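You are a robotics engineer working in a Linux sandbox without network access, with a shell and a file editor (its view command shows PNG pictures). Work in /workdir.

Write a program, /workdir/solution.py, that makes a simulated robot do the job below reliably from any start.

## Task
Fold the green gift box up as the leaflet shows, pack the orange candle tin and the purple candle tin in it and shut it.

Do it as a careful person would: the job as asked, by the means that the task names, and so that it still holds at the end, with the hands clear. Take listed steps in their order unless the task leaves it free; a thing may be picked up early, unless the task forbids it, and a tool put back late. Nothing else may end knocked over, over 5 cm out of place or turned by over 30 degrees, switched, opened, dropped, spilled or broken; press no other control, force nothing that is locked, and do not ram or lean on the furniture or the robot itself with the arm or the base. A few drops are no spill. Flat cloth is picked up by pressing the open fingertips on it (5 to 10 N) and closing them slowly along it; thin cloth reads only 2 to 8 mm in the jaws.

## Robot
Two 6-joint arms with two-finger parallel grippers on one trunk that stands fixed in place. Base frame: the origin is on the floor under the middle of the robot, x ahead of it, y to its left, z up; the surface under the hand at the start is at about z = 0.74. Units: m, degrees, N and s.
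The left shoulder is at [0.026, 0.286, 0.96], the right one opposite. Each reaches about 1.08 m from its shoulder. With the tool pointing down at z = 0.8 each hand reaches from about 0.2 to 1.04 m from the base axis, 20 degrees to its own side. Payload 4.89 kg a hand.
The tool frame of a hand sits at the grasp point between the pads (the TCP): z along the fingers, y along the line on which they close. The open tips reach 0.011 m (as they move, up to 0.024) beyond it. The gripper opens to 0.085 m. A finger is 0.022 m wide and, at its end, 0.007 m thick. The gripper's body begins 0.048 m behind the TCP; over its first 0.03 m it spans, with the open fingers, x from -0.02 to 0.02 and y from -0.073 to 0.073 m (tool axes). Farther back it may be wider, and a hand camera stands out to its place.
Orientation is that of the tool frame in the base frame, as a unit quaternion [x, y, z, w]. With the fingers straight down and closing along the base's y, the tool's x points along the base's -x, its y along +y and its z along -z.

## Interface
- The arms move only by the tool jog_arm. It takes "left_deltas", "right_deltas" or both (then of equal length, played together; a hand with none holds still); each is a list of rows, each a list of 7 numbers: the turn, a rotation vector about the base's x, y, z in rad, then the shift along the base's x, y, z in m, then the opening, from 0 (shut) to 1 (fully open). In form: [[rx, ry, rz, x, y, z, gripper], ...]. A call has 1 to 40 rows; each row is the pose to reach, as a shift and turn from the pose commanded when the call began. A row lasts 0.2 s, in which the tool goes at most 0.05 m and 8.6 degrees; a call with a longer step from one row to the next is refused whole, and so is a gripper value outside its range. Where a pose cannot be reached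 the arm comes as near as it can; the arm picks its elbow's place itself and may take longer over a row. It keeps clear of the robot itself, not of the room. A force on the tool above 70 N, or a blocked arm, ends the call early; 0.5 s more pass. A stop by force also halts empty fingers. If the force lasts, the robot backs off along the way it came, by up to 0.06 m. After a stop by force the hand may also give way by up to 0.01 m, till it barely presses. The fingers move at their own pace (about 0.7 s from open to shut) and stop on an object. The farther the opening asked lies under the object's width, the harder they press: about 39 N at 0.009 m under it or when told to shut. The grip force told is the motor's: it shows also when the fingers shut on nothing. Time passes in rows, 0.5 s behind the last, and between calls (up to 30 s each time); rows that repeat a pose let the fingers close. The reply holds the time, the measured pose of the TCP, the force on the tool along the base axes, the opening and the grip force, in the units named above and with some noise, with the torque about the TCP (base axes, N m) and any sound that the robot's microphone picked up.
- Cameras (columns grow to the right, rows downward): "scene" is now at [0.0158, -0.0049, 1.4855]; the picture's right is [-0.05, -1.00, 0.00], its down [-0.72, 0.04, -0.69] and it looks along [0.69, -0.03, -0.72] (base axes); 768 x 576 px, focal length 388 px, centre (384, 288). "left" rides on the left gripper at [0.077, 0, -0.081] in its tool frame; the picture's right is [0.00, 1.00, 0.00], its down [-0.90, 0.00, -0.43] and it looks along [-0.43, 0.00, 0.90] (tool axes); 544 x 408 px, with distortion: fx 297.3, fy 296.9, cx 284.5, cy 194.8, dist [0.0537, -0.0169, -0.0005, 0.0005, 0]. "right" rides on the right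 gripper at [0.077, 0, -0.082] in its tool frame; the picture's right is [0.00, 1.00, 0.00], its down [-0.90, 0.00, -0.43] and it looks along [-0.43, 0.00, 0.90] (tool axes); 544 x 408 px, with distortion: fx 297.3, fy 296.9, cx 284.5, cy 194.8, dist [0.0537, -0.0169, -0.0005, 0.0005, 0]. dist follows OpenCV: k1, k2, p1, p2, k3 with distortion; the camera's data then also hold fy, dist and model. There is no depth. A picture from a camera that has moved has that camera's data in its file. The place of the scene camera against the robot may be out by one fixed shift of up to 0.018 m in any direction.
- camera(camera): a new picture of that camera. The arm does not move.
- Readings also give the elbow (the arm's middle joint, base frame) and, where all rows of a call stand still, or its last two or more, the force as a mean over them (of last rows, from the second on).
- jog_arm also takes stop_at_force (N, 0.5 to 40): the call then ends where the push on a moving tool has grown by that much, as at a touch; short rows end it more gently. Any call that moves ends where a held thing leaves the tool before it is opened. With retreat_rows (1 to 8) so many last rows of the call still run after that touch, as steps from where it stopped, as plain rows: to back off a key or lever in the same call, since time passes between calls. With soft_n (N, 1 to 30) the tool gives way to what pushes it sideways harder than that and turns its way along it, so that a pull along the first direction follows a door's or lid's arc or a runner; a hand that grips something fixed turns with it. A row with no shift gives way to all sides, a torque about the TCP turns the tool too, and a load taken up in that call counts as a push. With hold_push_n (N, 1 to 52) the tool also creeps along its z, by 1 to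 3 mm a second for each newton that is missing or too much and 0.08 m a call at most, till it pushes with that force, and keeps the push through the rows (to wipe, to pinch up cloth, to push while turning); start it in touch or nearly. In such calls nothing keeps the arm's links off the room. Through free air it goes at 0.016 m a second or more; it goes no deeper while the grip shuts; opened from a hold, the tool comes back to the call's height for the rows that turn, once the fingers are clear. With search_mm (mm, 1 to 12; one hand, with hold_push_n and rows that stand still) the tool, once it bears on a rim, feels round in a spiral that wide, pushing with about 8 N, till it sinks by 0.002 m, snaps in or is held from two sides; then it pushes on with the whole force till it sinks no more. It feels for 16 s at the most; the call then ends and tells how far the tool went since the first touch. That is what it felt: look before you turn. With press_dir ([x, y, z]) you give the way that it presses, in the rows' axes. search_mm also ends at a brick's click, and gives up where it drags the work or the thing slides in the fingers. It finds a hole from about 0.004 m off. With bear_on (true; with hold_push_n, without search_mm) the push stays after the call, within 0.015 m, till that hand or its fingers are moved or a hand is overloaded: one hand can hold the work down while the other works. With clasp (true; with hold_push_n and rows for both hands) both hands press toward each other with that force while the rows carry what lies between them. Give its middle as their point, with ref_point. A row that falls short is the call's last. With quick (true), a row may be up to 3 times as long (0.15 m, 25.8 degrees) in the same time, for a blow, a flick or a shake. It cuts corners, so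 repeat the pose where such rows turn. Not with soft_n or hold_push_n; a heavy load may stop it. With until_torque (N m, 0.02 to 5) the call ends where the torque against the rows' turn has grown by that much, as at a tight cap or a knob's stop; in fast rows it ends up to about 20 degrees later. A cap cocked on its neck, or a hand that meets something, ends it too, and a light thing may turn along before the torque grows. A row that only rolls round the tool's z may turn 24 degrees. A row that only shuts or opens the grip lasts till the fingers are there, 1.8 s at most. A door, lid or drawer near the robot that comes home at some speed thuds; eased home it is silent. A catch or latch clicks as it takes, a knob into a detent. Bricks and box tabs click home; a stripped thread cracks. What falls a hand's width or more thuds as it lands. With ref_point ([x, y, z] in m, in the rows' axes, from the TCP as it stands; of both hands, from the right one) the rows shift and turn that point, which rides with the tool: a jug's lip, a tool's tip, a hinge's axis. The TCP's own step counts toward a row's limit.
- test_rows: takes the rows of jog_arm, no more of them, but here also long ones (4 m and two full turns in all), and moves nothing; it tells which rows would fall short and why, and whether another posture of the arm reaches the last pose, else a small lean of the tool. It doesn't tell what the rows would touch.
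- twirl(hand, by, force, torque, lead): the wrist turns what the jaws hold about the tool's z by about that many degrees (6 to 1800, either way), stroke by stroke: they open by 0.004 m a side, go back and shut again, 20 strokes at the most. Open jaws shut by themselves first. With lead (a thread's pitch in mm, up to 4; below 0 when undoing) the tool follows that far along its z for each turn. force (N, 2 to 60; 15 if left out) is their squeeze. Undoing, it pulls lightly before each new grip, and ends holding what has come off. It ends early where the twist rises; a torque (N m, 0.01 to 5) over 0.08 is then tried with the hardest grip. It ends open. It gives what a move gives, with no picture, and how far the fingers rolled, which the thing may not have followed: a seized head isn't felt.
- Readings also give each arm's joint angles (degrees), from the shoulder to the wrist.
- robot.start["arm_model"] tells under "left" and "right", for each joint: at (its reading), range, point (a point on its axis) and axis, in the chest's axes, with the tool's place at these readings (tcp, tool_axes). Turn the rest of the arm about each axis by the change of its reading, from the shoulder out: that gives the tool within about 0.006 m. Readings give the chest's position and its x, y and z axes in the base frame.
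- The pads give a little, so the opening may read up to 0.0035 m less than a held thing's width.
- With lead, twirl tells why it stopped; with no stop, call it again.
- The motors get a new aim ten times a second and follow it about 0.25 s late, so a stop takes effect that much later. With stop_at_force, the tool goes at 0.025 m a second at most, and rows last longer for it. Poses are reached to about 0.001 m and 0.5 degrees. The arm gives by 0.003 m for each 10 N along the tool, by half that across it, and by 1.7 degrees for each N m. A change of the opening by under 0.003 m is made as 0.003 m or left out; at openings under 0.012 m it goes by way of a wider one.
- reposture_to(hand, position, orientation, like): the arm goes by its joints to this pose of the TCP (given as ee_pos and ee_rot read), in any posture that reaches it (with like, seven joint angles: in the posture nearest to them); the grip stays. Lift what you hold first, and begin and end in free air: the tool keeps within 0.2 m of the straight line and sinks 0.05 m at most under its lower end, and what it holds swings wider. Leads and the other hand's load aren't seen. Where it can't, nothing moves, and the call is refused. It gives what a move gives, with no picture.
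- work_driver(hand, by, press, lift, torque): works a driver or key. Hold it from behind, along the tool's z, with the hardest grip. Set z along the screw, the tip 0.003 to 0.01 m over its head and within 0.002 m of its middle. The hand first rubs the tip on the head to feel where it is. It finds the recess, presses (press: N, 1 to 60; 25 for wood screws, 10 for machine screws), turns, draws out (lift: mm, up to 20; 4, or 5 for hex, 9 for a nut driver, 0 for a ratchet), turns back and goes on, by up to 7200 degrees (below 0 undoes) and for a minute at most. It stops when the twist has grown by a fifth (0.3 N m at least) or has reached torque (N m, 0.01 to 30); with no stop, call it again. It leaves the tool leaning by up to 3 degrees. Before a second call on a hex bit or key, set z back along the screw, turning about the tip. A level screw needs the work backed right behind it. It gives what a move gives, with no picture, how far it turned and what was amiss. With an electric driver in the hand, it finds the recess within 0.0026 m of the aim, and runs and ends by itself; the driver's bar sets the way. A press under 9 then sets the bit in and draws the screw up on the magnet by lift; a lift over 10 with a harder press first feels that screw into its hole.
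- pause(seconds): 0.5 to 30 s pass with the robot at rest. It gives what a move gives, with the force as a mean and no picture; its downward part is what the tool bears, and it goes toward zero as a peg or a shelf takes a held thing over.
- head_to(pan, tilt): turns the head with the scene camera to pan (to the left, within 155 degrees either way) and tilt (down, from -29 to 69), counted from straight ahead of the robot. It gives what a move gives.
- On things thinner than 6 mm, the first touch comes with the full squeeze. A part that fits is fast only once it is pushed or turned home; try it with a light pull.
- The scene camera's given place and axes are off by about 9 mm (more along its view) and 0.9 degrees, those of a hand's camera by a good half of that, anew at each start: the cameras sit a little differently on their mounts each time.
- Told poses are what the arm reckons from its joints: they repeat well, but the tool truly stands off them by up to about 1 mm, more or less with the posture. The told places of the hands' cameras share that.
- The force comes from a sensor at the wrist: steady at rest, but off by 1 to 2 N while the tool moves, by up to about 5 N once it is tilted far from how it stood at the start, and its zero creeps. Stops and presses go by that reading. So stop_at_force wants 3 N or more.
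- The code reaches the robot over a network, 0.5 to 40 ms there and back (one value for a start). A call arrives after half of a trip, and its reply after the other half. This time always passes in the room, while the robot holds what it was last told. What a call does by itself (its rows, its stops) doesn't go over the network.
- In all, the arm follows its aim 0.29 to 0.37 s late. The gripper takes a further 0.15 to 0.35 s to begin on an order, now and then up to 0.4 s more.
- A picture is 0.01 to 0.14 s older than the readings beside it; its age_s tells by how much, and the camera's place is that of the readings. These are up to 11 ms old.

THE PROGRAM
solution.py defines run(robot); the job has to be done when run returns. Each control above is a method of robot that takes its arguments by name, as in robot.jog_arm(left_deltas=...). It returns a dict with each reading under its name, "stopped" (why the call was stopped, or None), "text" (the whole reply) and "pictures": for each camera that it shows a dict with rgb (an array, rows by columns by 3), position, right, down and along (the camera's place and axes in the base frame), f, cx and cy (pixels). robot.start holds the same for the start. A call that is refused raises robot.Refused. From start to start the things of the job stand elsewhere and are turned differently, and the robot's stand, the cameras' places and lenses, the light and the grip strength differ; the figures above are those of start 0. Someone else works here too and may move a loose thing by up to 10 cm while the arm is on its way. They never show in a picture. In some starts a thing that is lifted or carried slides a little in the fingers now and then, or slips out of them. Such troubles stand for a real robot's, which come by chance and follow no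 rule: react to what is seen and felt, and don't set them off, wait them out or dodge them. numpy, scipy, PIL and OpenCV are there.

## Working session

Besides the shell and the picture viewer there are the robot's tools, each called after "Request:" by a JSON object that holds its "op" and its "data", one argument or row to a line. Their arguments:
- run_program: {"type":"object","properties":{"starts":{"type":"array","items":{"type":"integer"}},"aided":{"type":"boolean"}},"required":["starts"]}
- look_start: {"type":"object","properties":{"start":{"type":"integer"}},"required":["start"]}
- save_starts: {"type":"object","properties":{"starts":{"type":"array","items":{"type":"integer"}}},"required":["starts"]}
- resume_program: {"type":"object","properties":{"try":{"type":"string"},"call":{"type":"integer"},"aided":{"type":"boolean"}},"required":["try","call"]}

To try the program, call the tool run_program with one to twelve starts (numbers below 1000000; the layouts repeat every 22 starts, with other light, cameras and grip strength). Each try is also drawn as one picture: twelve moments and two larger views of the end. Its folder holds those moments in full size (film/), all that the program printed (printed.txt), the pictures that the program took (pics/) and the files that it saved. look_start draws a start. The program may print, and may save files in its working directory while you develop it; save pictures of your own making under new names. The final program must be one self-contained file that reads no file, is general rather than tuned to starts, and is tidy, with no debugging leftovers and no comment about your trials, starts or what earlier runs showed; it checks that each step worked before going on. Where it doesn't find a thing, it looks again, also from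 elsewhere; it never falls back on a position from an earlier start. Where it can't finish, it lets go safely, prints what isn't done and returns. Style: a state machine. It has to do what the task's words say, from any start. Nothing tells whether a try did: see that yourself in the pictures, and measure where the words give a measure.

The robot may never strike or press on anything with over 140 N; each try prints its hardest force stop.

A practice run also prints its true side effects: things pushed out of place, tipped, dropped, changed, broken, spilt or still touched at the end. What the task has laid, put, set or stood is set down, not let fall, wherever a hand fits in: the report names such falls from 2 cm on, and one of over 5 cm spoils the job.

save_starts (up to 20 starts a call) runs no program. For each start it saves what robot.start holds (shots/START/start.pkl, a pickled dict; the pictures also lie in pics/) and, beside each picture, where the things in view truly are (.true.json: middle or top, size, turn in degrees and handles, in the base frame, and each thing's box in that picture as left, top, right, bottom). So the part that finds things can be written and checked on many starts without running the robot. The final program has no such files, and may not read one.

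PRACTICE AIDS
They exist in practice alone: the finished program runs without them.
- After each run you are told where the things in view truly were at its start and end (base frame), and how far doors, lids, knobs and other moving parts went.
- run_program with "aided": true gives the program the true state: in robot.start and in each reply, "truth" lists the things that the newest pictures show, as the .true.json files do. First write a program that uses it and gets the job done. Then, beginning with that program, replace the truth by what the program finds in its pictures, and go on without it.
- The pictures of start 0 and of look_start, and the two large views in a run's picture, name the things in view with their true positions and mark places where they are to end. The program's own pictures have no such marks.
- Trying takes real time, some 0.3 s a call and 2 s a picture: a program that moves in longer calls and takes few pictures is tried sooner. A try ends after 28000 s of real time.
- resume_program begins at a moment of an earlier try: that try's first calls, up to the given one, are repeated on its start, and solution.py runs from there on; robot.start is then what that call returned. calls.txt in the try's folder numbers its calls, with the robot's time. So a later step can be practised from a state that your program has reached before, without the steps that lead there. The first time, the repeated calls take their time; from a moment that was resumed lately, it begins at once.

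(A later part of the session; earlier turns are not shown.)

View /tmp/m.png

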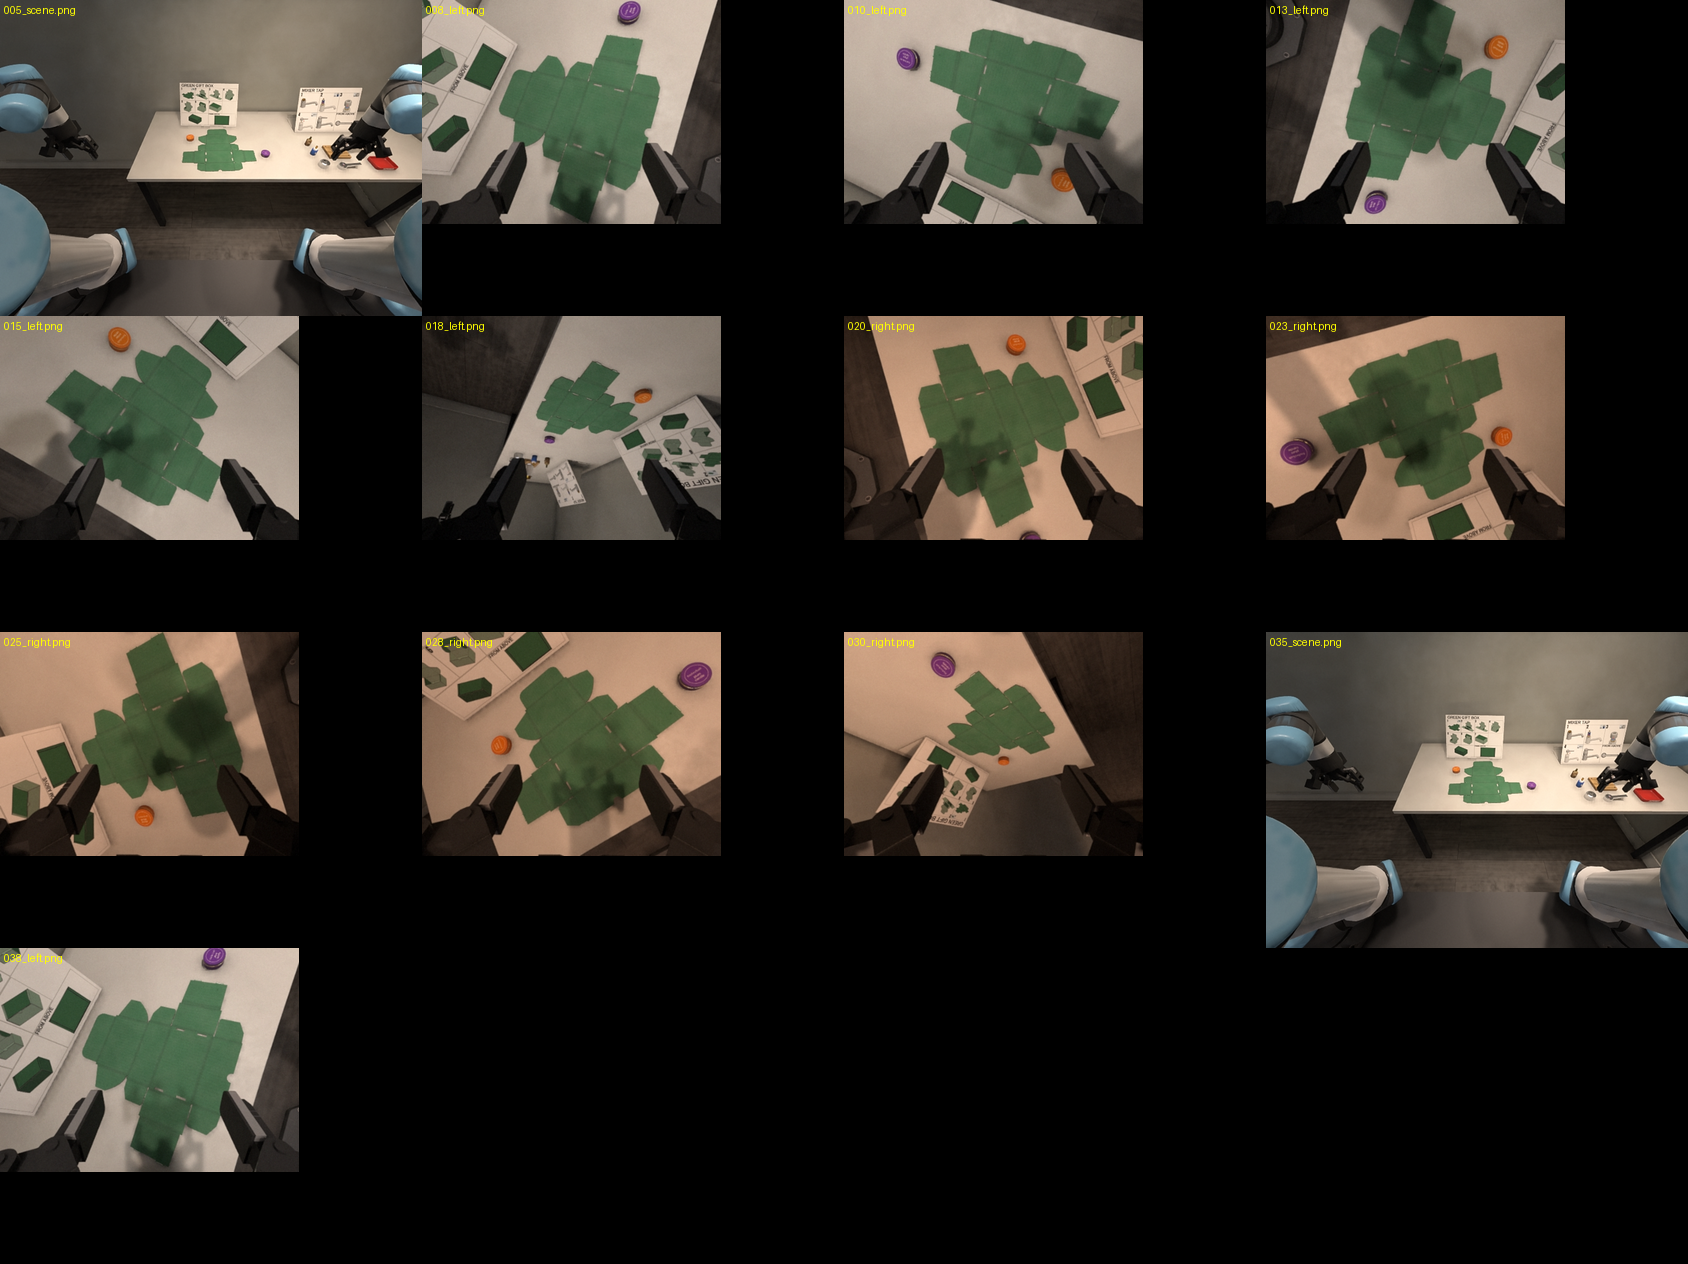

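```bash
cd /workdir && wc -l src/*.py && cat src/c_see.py
```

```text
  273 src/a_geom.py
  121 src/b_robot.py
  388 src/c_see.py
  136 src/d_plan.py
  322 src/e_job.py
  518 src/f_main.py
 1758 total


# ------------------------------------------------------------------ pictures

TABLE = 740.0
CAMERAS = ('scene',) + HANDS
TIN_RADIUS, TIN_HEIGHT = 27.5, 22.0
TIN_HUES = {'orange': 24.0, 'purple': 282.0}


def sample(image, pixels):
    pixels = np.asarray(pixels, np.float32)
    return cv2.remap(image, pixels[..., 0], pixels[..., 1], cv2.INTER_LINEAR, borderMode=cv2.BORDER_REPLICATE)


def square(n):
    return np.ones((n, n), np.uint8)


def small_motion(d):
    """Pose from a shift and a rotation vector in degrees."""
    T = shift(d[:3])
    T[:3, :3] = Rotation.from_rotvec(d[3:], degrees=True).as_matrix()
    return T


class View:
    """A picture, the place of its camera, and the parts of the robot that may hide things in it."""

    def __init__(self, camera, picture, blockers, mounts):
        self.camera, self.blockers, self.mounts = camera, blockers, mounts
        self.told = shift(1000 * np.array(picture['position']))
        self.told[:3, :3] = np.column_stack([picture[k] for k in ('right', 'down', 'along')])
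        self.focal = vec(picture['f'], picture.get('fy', picture['f']))
        self.centre = vec(picture['cx'], picture['cy'])
        self.lens = np.array(picture.get('dist', np.zeros(5)), float)
        rgb = cv2.GaussianBlur(np.asarray(picture['rgb'], np.float32), (0, 0), 0.6)
        pale = rgb[(rgb.min(2) > 90) & (rgb.min(2) > 0.72 * rgb.max(2)) & (rgb.max(2) < 250)]
        white = np.median(pale, axis=0) if len(pale) > 2000 else np.ones(3, np.float32)
        self.rgb = rgb * (white.mean() / white)
        self.size = vec(rgb.shape[1], rgb.shape[0])

    @property
    def pose(self):
        return self.told @ small_motion(self.mounts[self.camera])

    @cached_property
    def green(self):
        """Above 0 on the card and below 0 off it; 0 lies midway through a blurred edge."""
        r, g, b = cv2.split(self.rgb)
        excess = g - (r + b) / 2
        sure = (np.minimum(g - r, g - b) > 0.15 * (g + 15)).astype(np.uint8)
        level = cv2.dilate(excess * sure, square(5))
        soft = np.where(level > 0, np.clip(2 * excess / (level + 1e-3) - 1, -1, 1), -1).astype(np.float32)
        return np.maximum(soft, cv2.erode(sure, square(3)) * np.float32(2) - 1)

    @cached_property
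    def evidence(self):
        """1 where the picture is green, -1 where it is not, and 0 where the robot or a tin is in the way."""
        image = np.where(self.green > 0, 1, -1).astype(np.int8)
        for colour in TIN_HUES:
            image[cv2.morphologyEx(tin_mask(self, colour), cv2.MORPH_CLOSE, square(9)) > 0] = 0
        local = apply(inv(self.pose), self.blockers[:, :3])
        for p, px, radius in zip(local, self.pixels(local), self.blockers[:, 3]):
            if p[2] > 0.5 * np.linalg.norm(p):
                size = 1.1 * radius * self.focal[0] * np.linalg.norm(p) / p[2] ** 2 + 2
                cv2.circle(image, np.round(px).astype(int).tolist(), int(size), 0, -1)
        return image

    def pixels(self, local):
        x, y = np.moveaxis(np.clip(local[..., :2] / np.maximum(local[..., 2:], 5), -3, 3), -1, 0)
        k1, k2, p1, p2, k3 = self.lens
        r = np.minimum(x * x + y * y, 1.6)
        gain = 1 + r * (k1 + r * (k2 + r * k3))
        return self.centre + self.focal * np.stack([x * gain + 2 * p1 * x * y + p2 * (r + 2 * x * x),
                                                    y * gain + p1 * (r + 2 * y * y) + 2 * p2 * x * y], -1)

    def project(self, points):
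        return self.pixels(apply(inv(self.pose), points))

    def on_plane(self, pixels, z):
        """Where the rays through pixels meet the level z."""
        K = np.array([[self.focal[0], 0, self.centre[0]], [0, self.focal[1], self.centre[1]], [0, 0, 1]])
        flat = cv2.undistortPoints(np.array(pixels, float).reshape(-1, 1, 2), K, self.lens)[:, 0]
        T = self.pose
        rays = np.column_stack([flat, np.ones(len(flat))]) @ T[:3, :3].T
        return T[:3, 3] + rays * ((z - T[2, 3]) / np.minimum(rays[:, 2], -0.05))[:, None]

    def shows(self, points):
        """Which points lie in the picture and are not behind the robot."""
        T = self.pose
        local = apply(inv(T), points)
        px = self.pixels(local)
        seen = (local[:, 2] > 60) & (px > 4).all(1) & (px < self.size - 5).all(1)
        rays, centres = points[seen] - T[:3, 3], self.blockers[:, :3] - T[:3, 3]
        length = np.linalg.norm(rays, axis=1)[:, None]
        along = np.minimum(rays / length @ centres.T, length)
        off = (centres ** 2).sum(1) - 2 * along * (rays / length @ centres.T) + along ** 2
        seen[seen] = ~((along > 0) & (off < (self.blockers[:, 3] * 1.15 + 3) ** 2)).any(1)
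        return seen

    def top_view(self, image, xs, ys, z=TABLE):
        """The picture as a map of the level z, with rows along xs and columns along ys."""
        grid = np.stack(np.broadcast_arrays(xs[:, None], ys, z), -1)
        return sample(image, self.project(grid))


def find_edge(view):
    """Frame on the table's near edge, with x pointing into the table."""
    xs, ys = np.arange(380, 820.0), np.arange(-450, 350.0, 5)
    top = view.top_view(view.rgb[..., 0], xs, ys)
    bright = cv2.erode((top > 0.74 * np.percentile(top, 90)).astype(np.uint8), np.ones((12, 1), np.uint8), anchor=(0, 0))
    first = xs[bright.argmax(0)]
    lines = [(x, slope) for slope in np.arange(-0.2, 0.2, 0.005) for x in np.arange(450, 750.0, 2)]
    on_line = max((np.abs(first - x - slope * ys) < 3 for x, slope in lines), key=np.sum)
    if on_line.sum() < 30:
        return None
    slope, x = np.polyfit(ys[on_line], first[on_line], 1)
    return shift((x, 0, TABLE)) @ turn(Z, -np.degrees(np.arctan(slope)))


class TableMap:
    """How far each place on the table lies from anything but the table, the box and the tins."""

    CELL = 5
    XS, YS = np.arange(300, 1300.0, CELL), np.arange(-800, 800.0, CELL)

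    def __init__(self, view, edge, box, tins):
        top = view.top_view(view.rgb, self.XS, self.YS)
        grid = np.stack(np.broadcast_arrays(self.XS[:, None], self.YS, TABLE), -1)
        free = (top.min(2) > 0.5 * np.percentile(top.min(2), 90)) & (top.min(2) > 0.75 * top.max(2))
        free |= apply(inv(edge), grid)[..., 0] < 15
        free |= view.top_view(cv2.dilate(silhouette(box, view), square(7)), self.XS, self.YS) > 0
        for tin in tins:
            behind = tin + 12 * unit(tin - view.pose[:2, 3])
            free |= np.linalg.norm(grid[..., :2] - behind, axis=2) < TIN_RADIUS + 25
        self.distances = self.CELL * cv2.distanceTransform(free.astype(np.uint8), cv2.DIST_L2, 5)

    def room(self, points):
        points = np.atleast_2d(points)
        return sample(self.distances, (points[None, :, 1::-1] - (self.YS[0], self.XS[0])) / self.CELL)[0]


def tin_mask(view, colour):
    hue, saturation, value = cv2.split(cv2.cvtColor(view.rgb / np.float32(255), cv2.COLOR_RGB2HSV))
    least, spread = (0.56, 11) if colour == 'orange' else (0.3, 25)
    mask = (np.abs(wrap(hue - TIN_HUES[colour])) < spread) & (saturation > least) & (value > 0.1)
    return cv2.morphologyEx(cv2.morphologyEx(mask.astype(np.uint8), cv2.MORPH_CLOSE, square(3)), cv2.MORPH_OPEN, square(3))


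def find_tin(view, colour, floor=TABLE):
    """Middle of a standing tin, from the far half of its top rim, and the share of that half which shows."""
    eye, best = view.pose[:3, 3], (None, 0.0)
    for outline in cv2.findContours(tin_mask(view, colour), cv2.RETR_EXTERNAL, cv2.CHAIN_APPROX_NONE)[0]:
        rim = view.on_plane(outline[:, 0], floor + TIN_HEIGHT)[:, :2]
        if not 0.4 < cv2.contourArea(rim.astype(np.float32)) / (np.pi * TIN_RADIUS ** 2) < 2.2:
            continue
        away = unit(rim.mean(0) - eye[:2])
        middle = rim.mean(0) + away * (((rim - rim.mean(0)) @ away).max() - TIN_RADIUS)
        pixel = np.linalg.norm(vec(*middle, floor) - eye) / view.focal[0]
        for _ in range(10):
            radii = np.linalg.norm(rim - middle, axis=1)
            normals, miss = (rim - middle) / radii[:, None], radii + 1.4 * pixel - TIN_RADIUS
            pull = normals.T * (normals @ away > 0) / (1 + (miss / pixel) ** 2)
            middle = middle + np.linalg.solve(pull @ normals + 0.1 * np.eye(2), pull @ miss)
        on_rim = normals[(normals @ away > 0) & (np.abs(miss) < 0.8 + 1.2 * pixel)]
        share = len(set(wrap(azimuth(on_rim.T) - azimuth(away)) // 18)) / 10
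        if share > best[1] and 450 < middle[0] < 1200 and -600 < middle[1] < 750:
            best = (middle, share)
    return best


# ------------------------------------------------------------------ fitting the box to pictures

HINGES = [name for name, p in PANELS.items() if p.parent]


def hangs_on(name, hinge):
    return name == hinge or PANELS[name].parent is not None and hangs_on(PANELS[name].parent, hinge)


@lru_cache(None)
def outline_points(name):
    """Points along a panel's outline and their outward normals, without the tabs and the thumb notch."""
    corners, points, normals = PANELS[name].corners, [], []
    for a, b in zip(corners, np.roll(corners, -1, 0)):
        n = int(np.linalg.norm(b - a) / 6)
        for p in (a + (b - a) * (k + 0.5) / n for k in range(n)):
            if not (abs(p[0]) > 225 and 13 < abs(p[1]) < 43 or abs(p[0]) < 14 and p[1] < -120):
                points.append(p)
                normals.append(cross(unit(b - a), Z))
    return np.array(points), np.array(normals)


def first_hit(box, eye, points):
    """How far along the way from the eye to each point the ray first meets card (1 = at the point)."""
    nearest = np.full(len(points), np.inf)
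    for name, T in box.frames.items():
        e, q = apply(inv(T), eye), apply(inv(T), points)
        a = PANELS[name].outline
        inward = (np.roll(a, -1, 0) - a)[:, ::-1] * (-1, 1)
        for face in (-HALF, HALF):
            t = (face - e[2]) / (q[:, 2] - e[2] + 1e-9)
            xy = e[:2] + t[:, None] * (q[:, :2] - e[:2])
            hit = (t > 0) & (xy @ inward.T >= (a * inward).sum(1)).all(1)
            nearest[hit] = np.minimum(nearest[hit], t[hit])
    return nearest


def contour(box, view):
    """Points where the picture should pass from a green face to something else: panel, place, outward normal."""
    eye, parts = view.pose[:3, 3], []
    for i, (name, T) in enumerate(box.frames.items()):
        points, normals = outline_points(name)
        face = T[:3, 2] * np.sign((eye - T[:3, 3]) @ T[:3, 2])
        parts.append(np.column_stack([np.full(len(points), i), apply(T, points) + HALF * face,
                                      normals @ T[:3, :3].T, np.tile(face, (len(points), 1))]))
    data = np.vstack(parts)
    data = data[view.shows(data[:, 1:4])]
    panel, points, normals, faces = data[:, 0].astype(int), data[:, 1:4], data[:, 4:7], data[:, 7:]
    distance = np.linalg.norm(eye - points, axis=1)[:, None]
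    back, pixel = (eye - points) / distance, distance / view.focal[0]
    across = np.cross(np.cross(faces, normals), back)
    across *= np.sign((across * normals).sum(1))[:, None] / (np.linalg.norm(across, axis=1)[:, None] + 1e-9)
    visible = (first_hit(box, eye, points - 1.5 * pixel * across) > 1 - 14 / distance[:, 0]) & ((faces * back).sum(1) > 0.15)
    alone = np.isinf(first_hit(box, eye, points + 2 * pixel * across)) & np.isinf(first_hit(box, eye, points + 5 * pixel * across))
    cut = ((CARD * (normals * back).sum(1) > 1.3 * pixel[:, 0])
           & (first_hit(box, eye, points + 3.5 * normals) > 1 + 3 / distance[:, 0]))
    keep = visible & (alone | cut)
    return panel[keep], points[keep], (across * pixel)[keep]


def edge_offsets(view, points, across, span):
    """Pixels and image normals of contour points, and how far out the nearest end of the green lies."""
    px = view.project(points)
    normals = view.project(points + across) - px
    normals /= np.linalg.norm(normals, axis=1)[:, None]
    ts = np.arange(-span, span + 0.1, 0.5)
    profile = sample(view.green, px[:, None] + ts[:, None] * normals[:, None])
    a, b = profile[:, :-1], profile[:, 1:]
    crossings = np.where((a > 0) & (b <= 0), ts[:-1] + 0.5 * a / np.maximum(a - b, 1e-6), np.inf)
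    return px, normals, crossings[np.arange(len(px)), np.abs(crossings).argmin(1)]


def fit_box(box, views, spread, pose_spread, mount_spread=None, spans=(16, 10, 6, 4, 3, 3)):
    """Refines a box, and perhaps the cameras' mounts, by its contours; the spreads weigh the first guess.

    Returns the box and the share of its contour that was found.
    """
    cameras = list(mount_spread or ())
    prior = np.concatenate([pose_spread, [spread[h] for h in HINGES]] + [mount_spread[c] for c in cameras])
    mounts, guess = views[0].mounts, box
    x = np.concatenate([np.zeros(6 + len(HINGES))] + [mounts[c] for c in cameras])
    carries = np.array([[hangs_on(name, h) for h in HINGES] for name in PANELS])
    found = 0.0
    for span in spans:
        rows, misses = [np.zeros((0, len(x)))], [np.zeros(0)]
        for view in views:
            panel, points, across = contour(box, view)
            if len(points) < 3:
                continue
            px, normals, offsets = edge_offsets(view, points, across, span)
            pull = np.column_stack([((view.project(points + 0.1 * e) - px) * normals).sum(1) / 0.1 for e in np.eye(3)])
            J = np.zeros((len(points), len(x)))
            J[:, :3], J[:, 3:6] = pull, np.radians(np.cross(points - box.pose[:3, 3], pull))
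            for k, h in enumerate(HINGES):
                T, p = box.frames[h], PANELS[h]
                J[:, 6 + k] = carries[panel, k] * np.radians(np.cross(points - apply(T, p.hinge), pull) @ T[:3, :3] @ p.axis)
            if view.camera in cameras:
                k, T = 6 + len(HINGES) + 6 * cameras.index(view.camera), view.pose
                J[:, k:k + 6] = -np.hstack([pull @ T[:3, :3], np.radians(np.cross(points - T[:3, 3], pull)) @ T[:3, :3]])
            rows.append(J)
            misses.append(offsets)
        J, miss = np.vstack(rows), np.concatenate(misses)
        found = np.sum(np.abs(miss) < 1.5) / max(len(miss), 30)
        J, miss = J[np.isfinite(miss)], miss[np.isfinite(miss)]
        step = np.zeros(len(x))
        for scale in (span / 2, span / 3, span / 4):
            weights = 1 / (1 + ((miss - J @ step) / scale) ** 2) ** 2 / (scale + 0.75) ** 2
            normal = J.T @ (J * weights[:, None]) + np.diag(prior ** -2.0)
            step = np.linalg.solve(normal, J.T @ (weights * miss) - x / prior ** 2)
        x += step
        pose = small_motion(x[:6])
        pose[:3, :3], pose[:3, 3] = pose[:3, :3] @ guess.pose[:3, :3], pose[:3, 3] + guess.pose[:3, 3]
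        box = Box(pose, {h: guess.angles[h] + x[6 + k] for k, h in enumerate(HINGES)})
        for k, c in enumerate(cameras):
            mounts[c] = x[6 + len(HINGES) + 6 * k:][:6].copy()
    return box, found


@lru_cache(None)
def face_points(name):
    """A grid of points on a panel, away from its outline."""
    p = PANELS[name]
    grid = np.array([(u, v) for u in np.arange(p.low[0] + 8, p.high[0], 12) for v in np.arange(p.low[1] + 8, p.high[1], 12)])
    inside = [cv2.pointPolygonTest(p.outline.astype(np.float32), tuple(q), True) > 3 for q in grid]
    return np.column_stack([grid[inside], np.zeros(sum(inside))])


def silhouette(box, view):
    corners = [apply(T, PANELS[name].corners) for name, T in box.frames.items()]
    pixels = np.round(8 * view.project(np.vstack(corners))).astype(np.int32)
    mask = np.zeros(view.rgb.shape[:2], np.uint8)
    for polygon in np.split(pixels, np.cumsum([len(c) for c in corners[:-1]])):
        cv2.fillPoly(mask, [polygon], 1, shift=3)
    return mask


def card_points(box):
    return np.vstack([apply(T, face_points(name)) for name, T in box.frames.items()])


def find_blank(view):
    """First guess at the pose of the flat blank: the largest green patch on the table, at its best turn."""
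    xs, ys, cell = np.arange(400, 1250.0, 4), np.arange(-700, 700.0, 4), 4
    green = (view.top_view(view.green, xs, ys) > 0).astype(np.uint8)
    count, labels, stats, middles = cv2.connectedComponentsWithStats(cv2.morphologyEx(green, cv2.MORPH_CLOSE, square(3)))
    points = card_points(Box(np.eye(4)))
    k = 1 + np.argmax(stats[1:, cv2.CC_STAT_AREA]) if count > 1 else 0
    if k == 0 or stats[k, cv2.CC_STAT_AREA] * cell ** 2 < 50000:
        return None
    middle, patch = vec(xs[0], ys[0], 0) + cell * vec(*middles[k][::-1], 0), (labels == k).astype(np.float32)
    poses = [shift(middle + (dx, dy, TABLE + HALF)) @ turn(Z, yaw) @ shift(-points.mean(0))
             for yaw in range(0, 360, 4) for dx in (-12, 0, 12) for dy in (-12, 0, 12)]
    return Box(max(poses, key=lambda T: sample(patch, (apply(T, points)[None, :, 1::-1] - (ys[0], xs[0])) / cell).sum()))


def locate(guess, views, thorough):
    """The box as the pictures show it, starting from a guess. A thorough look also doubts every crease."""
    distances = [np.linalg.norm(view.pose[:3, 3] - guess.pose[:3, 3]) for view in views]

    def agreement(box):
        """Area of the box's silhouettes that is green in the pictures from afar, less the area that is not."""
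        return sum(view.evidence[silhouette(box, view) > 0].sum() * (distance / view.focal[0]) ** 2
                   for view, distance in zip(views, distances) if distance > 420)

    def refined(box):
        flat = {h: 0.0 for h in HINGES if abs(box.angles[h]) < 3 and h != 'lid'}
        spread = {h: 1 if h in flat else 2 if h == 'lid' or abs(box.angles[h] - 90) < 2 else 6 for h in HINGES}
        box, found = fit_box(box.changed(**flat), views, spread, vec(10, 10, 0.3, 0.2, 0.2, 5))
        return box.changed(shift((*box.pose[:2, 3], TABLE + HALF)) @ turn(Z, yaw_of(box.pose))), found

    def moved(box):
        for size, n in ((30, 4), (10, 2)):
            box = max((box.changed(shift((size * i, size * j, 0)) @ box.pose @ turn(Z, size * k / 3))
                       for i, j, k in product(range(-n, n + 1), repeat=3)), key=agreement)
        return box

    def refolded(box):
        changes = [{h: a} for h in HINGES for a in range(0, 121, 10)]
        changes += [{'lid': a, 'tuck': b} for a in range(10, 90, 5) for b in range(30, 101, 10)]
        for _ in range(6):
            best = max((box.changed(**change) for change in changes), key=agreement)
            if agreement(best) < agreement(box) + 300:
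                break
            box = best
        return box
    box, found = refined(guess)
    if found < 0.7:
        box, found = max((box, found), refined(moved(guess)), key=lambda fit: agreement(fit[0]))
    for _ in range(2 if thorough else 0):
        other = refolded(box)
        if other is box:
            break
        box, found = refined(other)
    if found < 0.5:
        raise Trouble('the box does not look as it should')
    return box


class Eyes:
    """Takes pictures, and keeps what has been learnt about how the cameras sit on their mounts."""

    def __init__(self, arms):
        self.arms = arms
        self.mounts = {camera: np.zeros(6) for camera in CAMERAS}

    def view(self, camera):
        picture = self.arms.picture(camera)
        balls = np.vstack([body_balls(h, self.arms.pose(h), min(OPEN, self.arms.width(h))) for h in HANDS])
        apart = np.linalg.norm(balls[:, :3] - 1000 * np.array(picture['position']), axis=1) > 1.15 * balls[:, 3] + 25
        return View(camera, picture, balls[apart], self.mounts)

    def calibrate(self, box, views):
        """Fits the mounts of all cameras to views of the flat blank; returns it and the share of outline found."""
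        spreads = {camera: np.repeat((15, 1.0) if camera == 'scene' else (5, 0.5), 3) for camera in CAMERAS}
        return fit_box(box, views, dict.fromkeys(HINGES, 0.1), vec(30, 30, 0.1, 0.03, 0.03, 10), spreads,
                       (24, 16, 10, 6, 4, 3, 3, 3))
```

```bash
cd /workdir && cat src/e_job.py
```

```text
# ------------------------------------------------------------------ handling card and tins

HAND_OF = {1: 'right', -1: 'left'}
TIN_WIDTH = 2 * TIN_RADIUS


def wall_grip(u, lean=0.0, depth=40.0):
    """Pinch on the front wall at u, with the hand leaning toward +u by `lean`."""
    return tip_pose((u, -54 - depth, 0), -vec(sin(lean), -cos(lean), 0), X)


def back_grip(s, u, v, lean):
    """Pinch from the lid's end of the blank, with the hand leaning toward side s."""
    return tip_pose((s * u, v, 0), -vec(s * sin(lean), cos(lean), 0), X)


def ear_grip(wall, s, lean, along=27.0, up=32.0):
    return back_grip(s, 85 + along, 54 + up, lean) if wall == 'back' else wall_grip(s * (85 + along), s * lean, up)


def tin_grip(lean, yaw):
    """Grip on a tin that stands at the origin; at yaw 0 the hand leans toward -y, with its camera that way."""
    tilt = turn(Z, yaw) @ turn(X, lean)
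    return tip_pose((0, 0, 10), -tilt[:3, 2], -tilt[:3, 1], TIN_WIDTH)


def tin_balls(tins, lift=0.0):
    return np.array([(x + 17 * cos(a), y + 17 * sin(a), TABLE + lift + 11, 12)
                     for x, y in tins for a in range(0, 360, 45)]).reshape(-1, 4)


def jaws(a, b, side):
    """(pose, opening) that puts the ends of the two pads at a and b; the camera is toward `side`."""
    width = np.linalg.norm(a - b)
    z = cross(side, a - b)
    return tip_pose((a + b) / 2, z * -np.sign(z[2]), side, width), width


def both_ways(G):
    return [G, flipped(G)]


def rest_angle(folded):
    """Where a crease that was held for a while springs back to."""
    return 0.64 * folded - 7


def steps(a, b, by=7.0):
    return np.linspace(a, b, int(np.ceil(abs(b - a) / by)) + 1)[1:]


def held(box, name, G):
    """(tool pose, box) with the grip G on a panel."""
    return box.frames[name] @ G, box


def carried(box, pose, n=6):
    return [box.changed(blend(box.pose, pose, k / n)) for k in range(n + 1)]


class Bench:
    """The two hands at the table: looking, and the ways of holding the card and the tins."""

    def __init__(self, robot):
        self.arms = Arms(robot)
        self.room = Room(self.arms)
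        self.eyes = Eyes(self.arms)
        self.table = None
        self.grips = {}
        self.tins = {}
        self.taken_from = {}

    @property
    def box(self):
        return self.room.box

    def angle(self, hinge):
        return self.box.angles[hinge]

    def place(self, inside, y, yaw):
        """Pose of the box with its middle so far inside the table's edge."""
        edge = self.room.edge
        return shift((*apply(edge, (inside, y, 0))[:2], TABLE + HALF)) @ turn(Z, yaw_of(edge) + yaw)

    def stands_at(self, pose, slack=1):
        """Whether the box is near enough to a pose; the way across the table's edge matters most."""
        off = (self.box.pose[:3, 3] - pose[:3, 3]) @ self.room.edge[:3, :3]
        return (np.abs([off[0], off[1], wrap(yaw_of(self.box.pose) - yaw_of(pose))]) < slack * vec(15, 30, 7)).all()

    def look(self, thorough=False):
        """Finds the box and the tins anew."""
        views = [self.eyes.view(camera) for camera in CAMERAS]
        self.room.box = locate(self.box, views, thorough)
        for colour in () if self.taken_from else TIN_HUES:
            self.spot_tin(colour, views)

    def spot_tin(self, colour, views):
        place, share = max((find_tin(view, colour) for view in views), key=lambda seen: seen[1])
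        if share > 0.7:
            self.tins[colour] = place
            self.avoid_tins()
        return share > 0.7

    def seek_tin(self, colour):
        """Looks down on one part of the table after the other, beginning at the box."""
        spots = [self.box.pose[:3, 3]] + [apply(self.room.edge, (220, y, 0)) for y in (250, -250, 0, 480, -480)]
        for spot in spots:
            hand = 'left' if spot[1] > 0 else 'right'
            eye = (min(spot[0] - 100, 680), spot[1], TABLE + 420)
            self.room.travel(hand, watch_pose(eye, spot, 90 * OUTWARD[hand]), OPEN)
            views = [self.eyes.view(camera) for camera in (hand, 'scene')]
            self.retire(hand)
            if self.spot_tin(colour, views):
                return
        raise Trouble(f'the {colour} tin is nowhere to be seen')

    def in_box(self, colour):
        """A tin's place (u, v) on the base of the box, or None if it stands elsewhere."""
        u, v, _ = apply(inv(self.box.pose), (*self.tins[colour], TABLE))
        return (u, v) if abs(u) < 66 and abs(v) < 42 else None

    def avoid_tins(self, but=None):
        self.room.things = tin_balls([place for c, place in self.tins.items() if c != but and not self.in_box(c)])

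    def retire(self, hand):
        if hand in self.grips:
            self.unpinch(hand)
        self.room.travel(hand, self.room.rest_pose(hand), OPEN)

    def stand_back(self):
        for hand in sorted(HANDS, key=lambda h: h in self.grips):
            self.retire(hand)
        self.look(thorough=True)

    def let_go(self):
        """Frees the hands wherever they are: a tin is put back, and card is let go."""
        arms = self.arms
        arms.loads.clear()
        for hand in sorted(HANDS, key=lambda h: h in self.grips):
            arms.sync(hand)
            T, width = arms.aim[hand]
            if hand in self.taken_from and abs(arms.width(hand) - TIN_WIDTH) < 3.5:
                home = self.taken_from[hand]
                arms.move(hand, [(raised(P, max(0, home[2, 3] + 110 - P[2, 3])), width) for P in (T, home)], step=20)
                self.set_down(hand, home, OPEN)
                self.lift_off(hand, 60)
            elif hand in self.grips:
                self.unpinch(hand)
            elif self.room.clearance(hand, T, width, self.box) < 15:
                if arms.width(hand) > width + 2:
                    arms.grip(hand, min(OPEN, arms.width(hand) + 14))
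                arms.move(hand, [(backed(T, 60), arms.aim[hand][1])], step=15)
            self.taken_from.pop(hand, None)

    def approach(self, hand, aim, width):
        """Takes a hand to the pose aim(box), and follows the box if it has been moved meanwhile."""
        for _ in range(3):
            T = aim(self.box)
            self.room.travel(hand, T, width)
            if not self.grips:
                self.look()
            if np.linalg.norm(aim(self.box)[:3, 3] - T[:3, 3]) < 8:
                return
        raise Trouble('the box does not stay where it is')

    def pinch(self, hand, name, G, opening=45, run_up=55, **ahead):
        """Pinches a panel; `ahead` gives creases as the closing fingers are to lift them."""
        def target(box):
            return box.changed(**ahead).frames[name] @ G
        self.approach(hand, lambda box: backed(target(box), run_up), opening)
        T = target(self.box)
        self.arms.move(hand, [(backed(T, run_up), opening), (T, opening)], step=15)
        self.grips[hand] = (name, G)
        self.arms.grip(hand, 0)
        self.note('pinch', hand)
        if not 1.2 < self.arms.width(hand) < 6:
            raise Trouble(f'the {hand} hand missed the card')
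        self.arms.loads[hand] = 1.0
        self.room.box = self.box.changed(**ahead)

    def unpinch(self, hand, opening=38, back=58):
        self.arms.loads.pop(hand, None)
        del self.grips[hand]
        self.arms.grip(hand, opening)
        self.arms.move(hand, [(backed(self.arms.aim[hand][0], back), opening)], step=20)

    def guide(self, hand, boxes, lift=0.0, **pace):
        """Takes a pinched panel through its places in a run of box states, and keeps the one that it got to."""
        name, G = self.grips[hand]
        poses = [raised(b.frames[name] @ G, lift) for b in boxes]
        try:
            self.arms.move(hand, [(T, 0) for T in poses], **pace)
        finally:
            self.room.box = boxes[int(np.argmin([np.linalg.norm(T - self.arms.aim[hand][0]) for T in poses]))]

    def carry(self, hand, pose, front):
        box = self.box.changed(front=front)
        self.guide(hand, [self.box] + carried(box, pose), lift=2, step=18, turn_step=6)
        self.note('carried', hand)

    def crease(self, hand, hinge, most, lift=0.0):
        """Bends a crease past its place, lets the card set, and eases it back to just above its rest."""
        box = self.box
        try:
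            self.guide(hand, [box.changed(**{hinge: a}) for a in steps(box.angles[hinge], most)], lift)
            self.arms.pause(12)
            self.note('crease', hand)
        finally:
            rest = box.changed(**{hinge: rest_angle(self.angle(hinge))})
            self.room.box = rest
        self.guide(hand, [box.changed(**{hinge: a}) for a in steps(most, rest_angle(most) + 6)], lift)
        self.room.box = rest

    def hold_front(self, s, pose):
        """The hand of side s takes the front wall. The left hand, whose wrist allows it, first brings the box to a pose."""
        hand = HAND_OF[s]
        if hand == 'right' and not self.stands_at(pose):
            self.hold_front(-1, pose)
            self.stand_back()
        if hand not in self.grips:
            way = carried(self.box, pose)
            G = best_of([G for lean in (30, 15) for G in both_ways(wall_grip(s * 40, s * lean, 36))], lambda G: s * G[0, 0] * 5 + min(
                5, self.room.score(hand, [held(b, 'front', G) for b in way], skip=('front',))), -10, 'holding the front wall')
            self.pinch(hand, 'front', G)
        if not self.stands_at(pose):
            self.carry(hand, pose, 88)
        self.guide(hand, [self.box], lift=-1)

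    def hold_lid(self, s):
        """The hand of side s takes the lid by its corner."""
        hand, box = HAND_OF[s], self.box
        G = best_of(both_ways(back_grip(s, 52, 192, 45)), lambda G: s * G[0, 0] + self.room.score(
            hand, [held(box.changed(back=a), 'lid', G) for a in (box.angles['back'], 92)],
            skip=('lid', 'tuck', 'wing' + SIDE[s])), what='holding the lid')
        self.pinch(hand, 'lid', G, 60, 70)

    def hold_tuck(self, s):
        hand = HAND_OF[s]
        G = best_of(both_ways(back_grip(s, 42, 256, 40)), lambda G: s * G[0, 0] + self.room.score(
            hand, [held(self.box, 'tuck', G)], skip=('tuck',)), what='holding the tuck')
        self.pinch(hand, 'tuck', G, 60, 60)

    def fold_flap(self, hand, name, grips, most):
        """Creases an ear, a wing or the tuck as far as there is room for."""
        box, other = self.box, self.room.balls(OTHER[hand])

        def score(option):
            G, far = option
            way = [held(box.changed(**{name: a}), name, G) for a in (*np.linspace(box.angles[name], far - 12, 4), far)]
            return min(self.room.score(hand, way, skip=(name,), other=other), 3) + (far - most) / 5
        G, far = best_of([(G, most - less) for grip in grips for G in both_ways(grip) for less in range(0, 25, 6)],
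                         score, -5, 'folding the ' + name)
        self.pinch(hand, name, G)
        self.crease(hand, name, far)
        self.unpinch(hand)

    def overbend(self, hand, name, spot, z, x, most):
        """Shut fingertips, at a spot of a creased flap and with these axes, bend it further than a pinch can."""
        box = self.box

        def pose(angle):
            return box.pose @ tip_pose(apply(box.changed(np.eye(4), **{name: angle}).frames[name], spot), z, x)
        begin, end = box.angles[name] - 24, rest_angle(most) - 8
        self.room.travel(hand, backed(pose(begin), 60), 0)
        self.arms.move(hand, [(pose(a), 0) for a in (begin, *steps(begin, most))], step=15)
        self.arms.pause(10)
        self.note('overbend', hand)
        self.arms.move(hand, [(pose(a), 0) for a in steps(most, end)] + [(backed(pose(end), 60), 0)], step=20)
        self.room.box = box.changed(**{name: rest_angle(most)})

    def steady(self, s):
        """The hand of side s bears down on the outer edge of its side wall."""
        hand = HAND_OF[s]
        G = tip_pose((s * 94, -20, 66.5), -vec(s * sin(20), 0, cos(20)), s * X, 40)
        self.approach(hand, lambda box: raised(box.pose @ G, 25), 40)
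        self.arms.move(hand, [(raised(self.box.pose @ G, up), 40) for up in (20, 2)], step=10)
        self.arms.play({hand: [self.arms.aim[hand]] * 6}, hold_push_n=20, bear_on=True, press_dir=[0, 0, -1])
        self.note('steady', hand)

    def lift_off(self, hand, by=30):
        T, width = self.arms.aim[hand]
        self.arms.move(hand, [(raised(T, by), width)], step=15)

    def grip_margin(self, hand, colour, place, G):
        """Room for a hand that comes down on a tin at a place."""
        self.avoid_tins(but=colour)
        T = shift((*place, TABLE)) @ G
        tips = apply(T, [(0, -50, 10), (0, 50, 10)])
        margin = min(self.room.score(hand, [(raised(T, up), self.box) for up in (0, 60)], OPEN), self.table.room(tips).min() + 3)
        self.avoid_tins()
        return margin

    def take_tin(self, hand, colour, G):
        """Comes over a tin, finds it with the hand's camera, and grips it."""
        arms, expected = self.arms, self.tins[colour]
        self.room.travel(hand, shift((*expected, TABLE + 60)) @ G, OPEN)
        del self.tins[colour]
        if not self.spot_tin(colour, [self.eyes.view(hand)]) or np.linalg.norm(self.tins[colour] - expected) > 18:
            raise Trouble(f'the {colour} tin is not where it was')
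        T = shift((*self.tins.pop(colour), TABLE)) @ G
        self.avoid_tins()
        arms.move(hand, [(raised(T, 50), OPEN), (raised(T, 15), OPEN)], step=20)
        if arms.move(hand, [(T, OPEN)], step=5, stop_at_force=12):
            raise Trouble(f'the {hand} hand met something by the {colour} tin')
        arms.grip(hand, TIN_WIDTH - 6)
        self.note('tin', hand)
        if abs(arms.width(hand) - TIN_WIDTH) > 3.5:
            raise Trouble(f'the {hand} hand missed the {colour} tin')
        arms.loads[hand] = TIN_WIDTH - 4.5
        self.taken_from[hand] = T

    def set_down(self, hand, T, opening):
        """Lowers the held tin till it stands, and opens the hand."""
        arms, width = self.arms, self.arms.aim[hand][1]
        arms.move(hand, [(raised(T, 14), width)], step=20)
        arms.move(hand, [(raised(T, -3), width)], step=3, stop_at_force=4)
        self.note('set', hand)
        arms.loads.pop(hand, None)
        del self.taken_from[hand]
        arms.grip(hand, opening)
```

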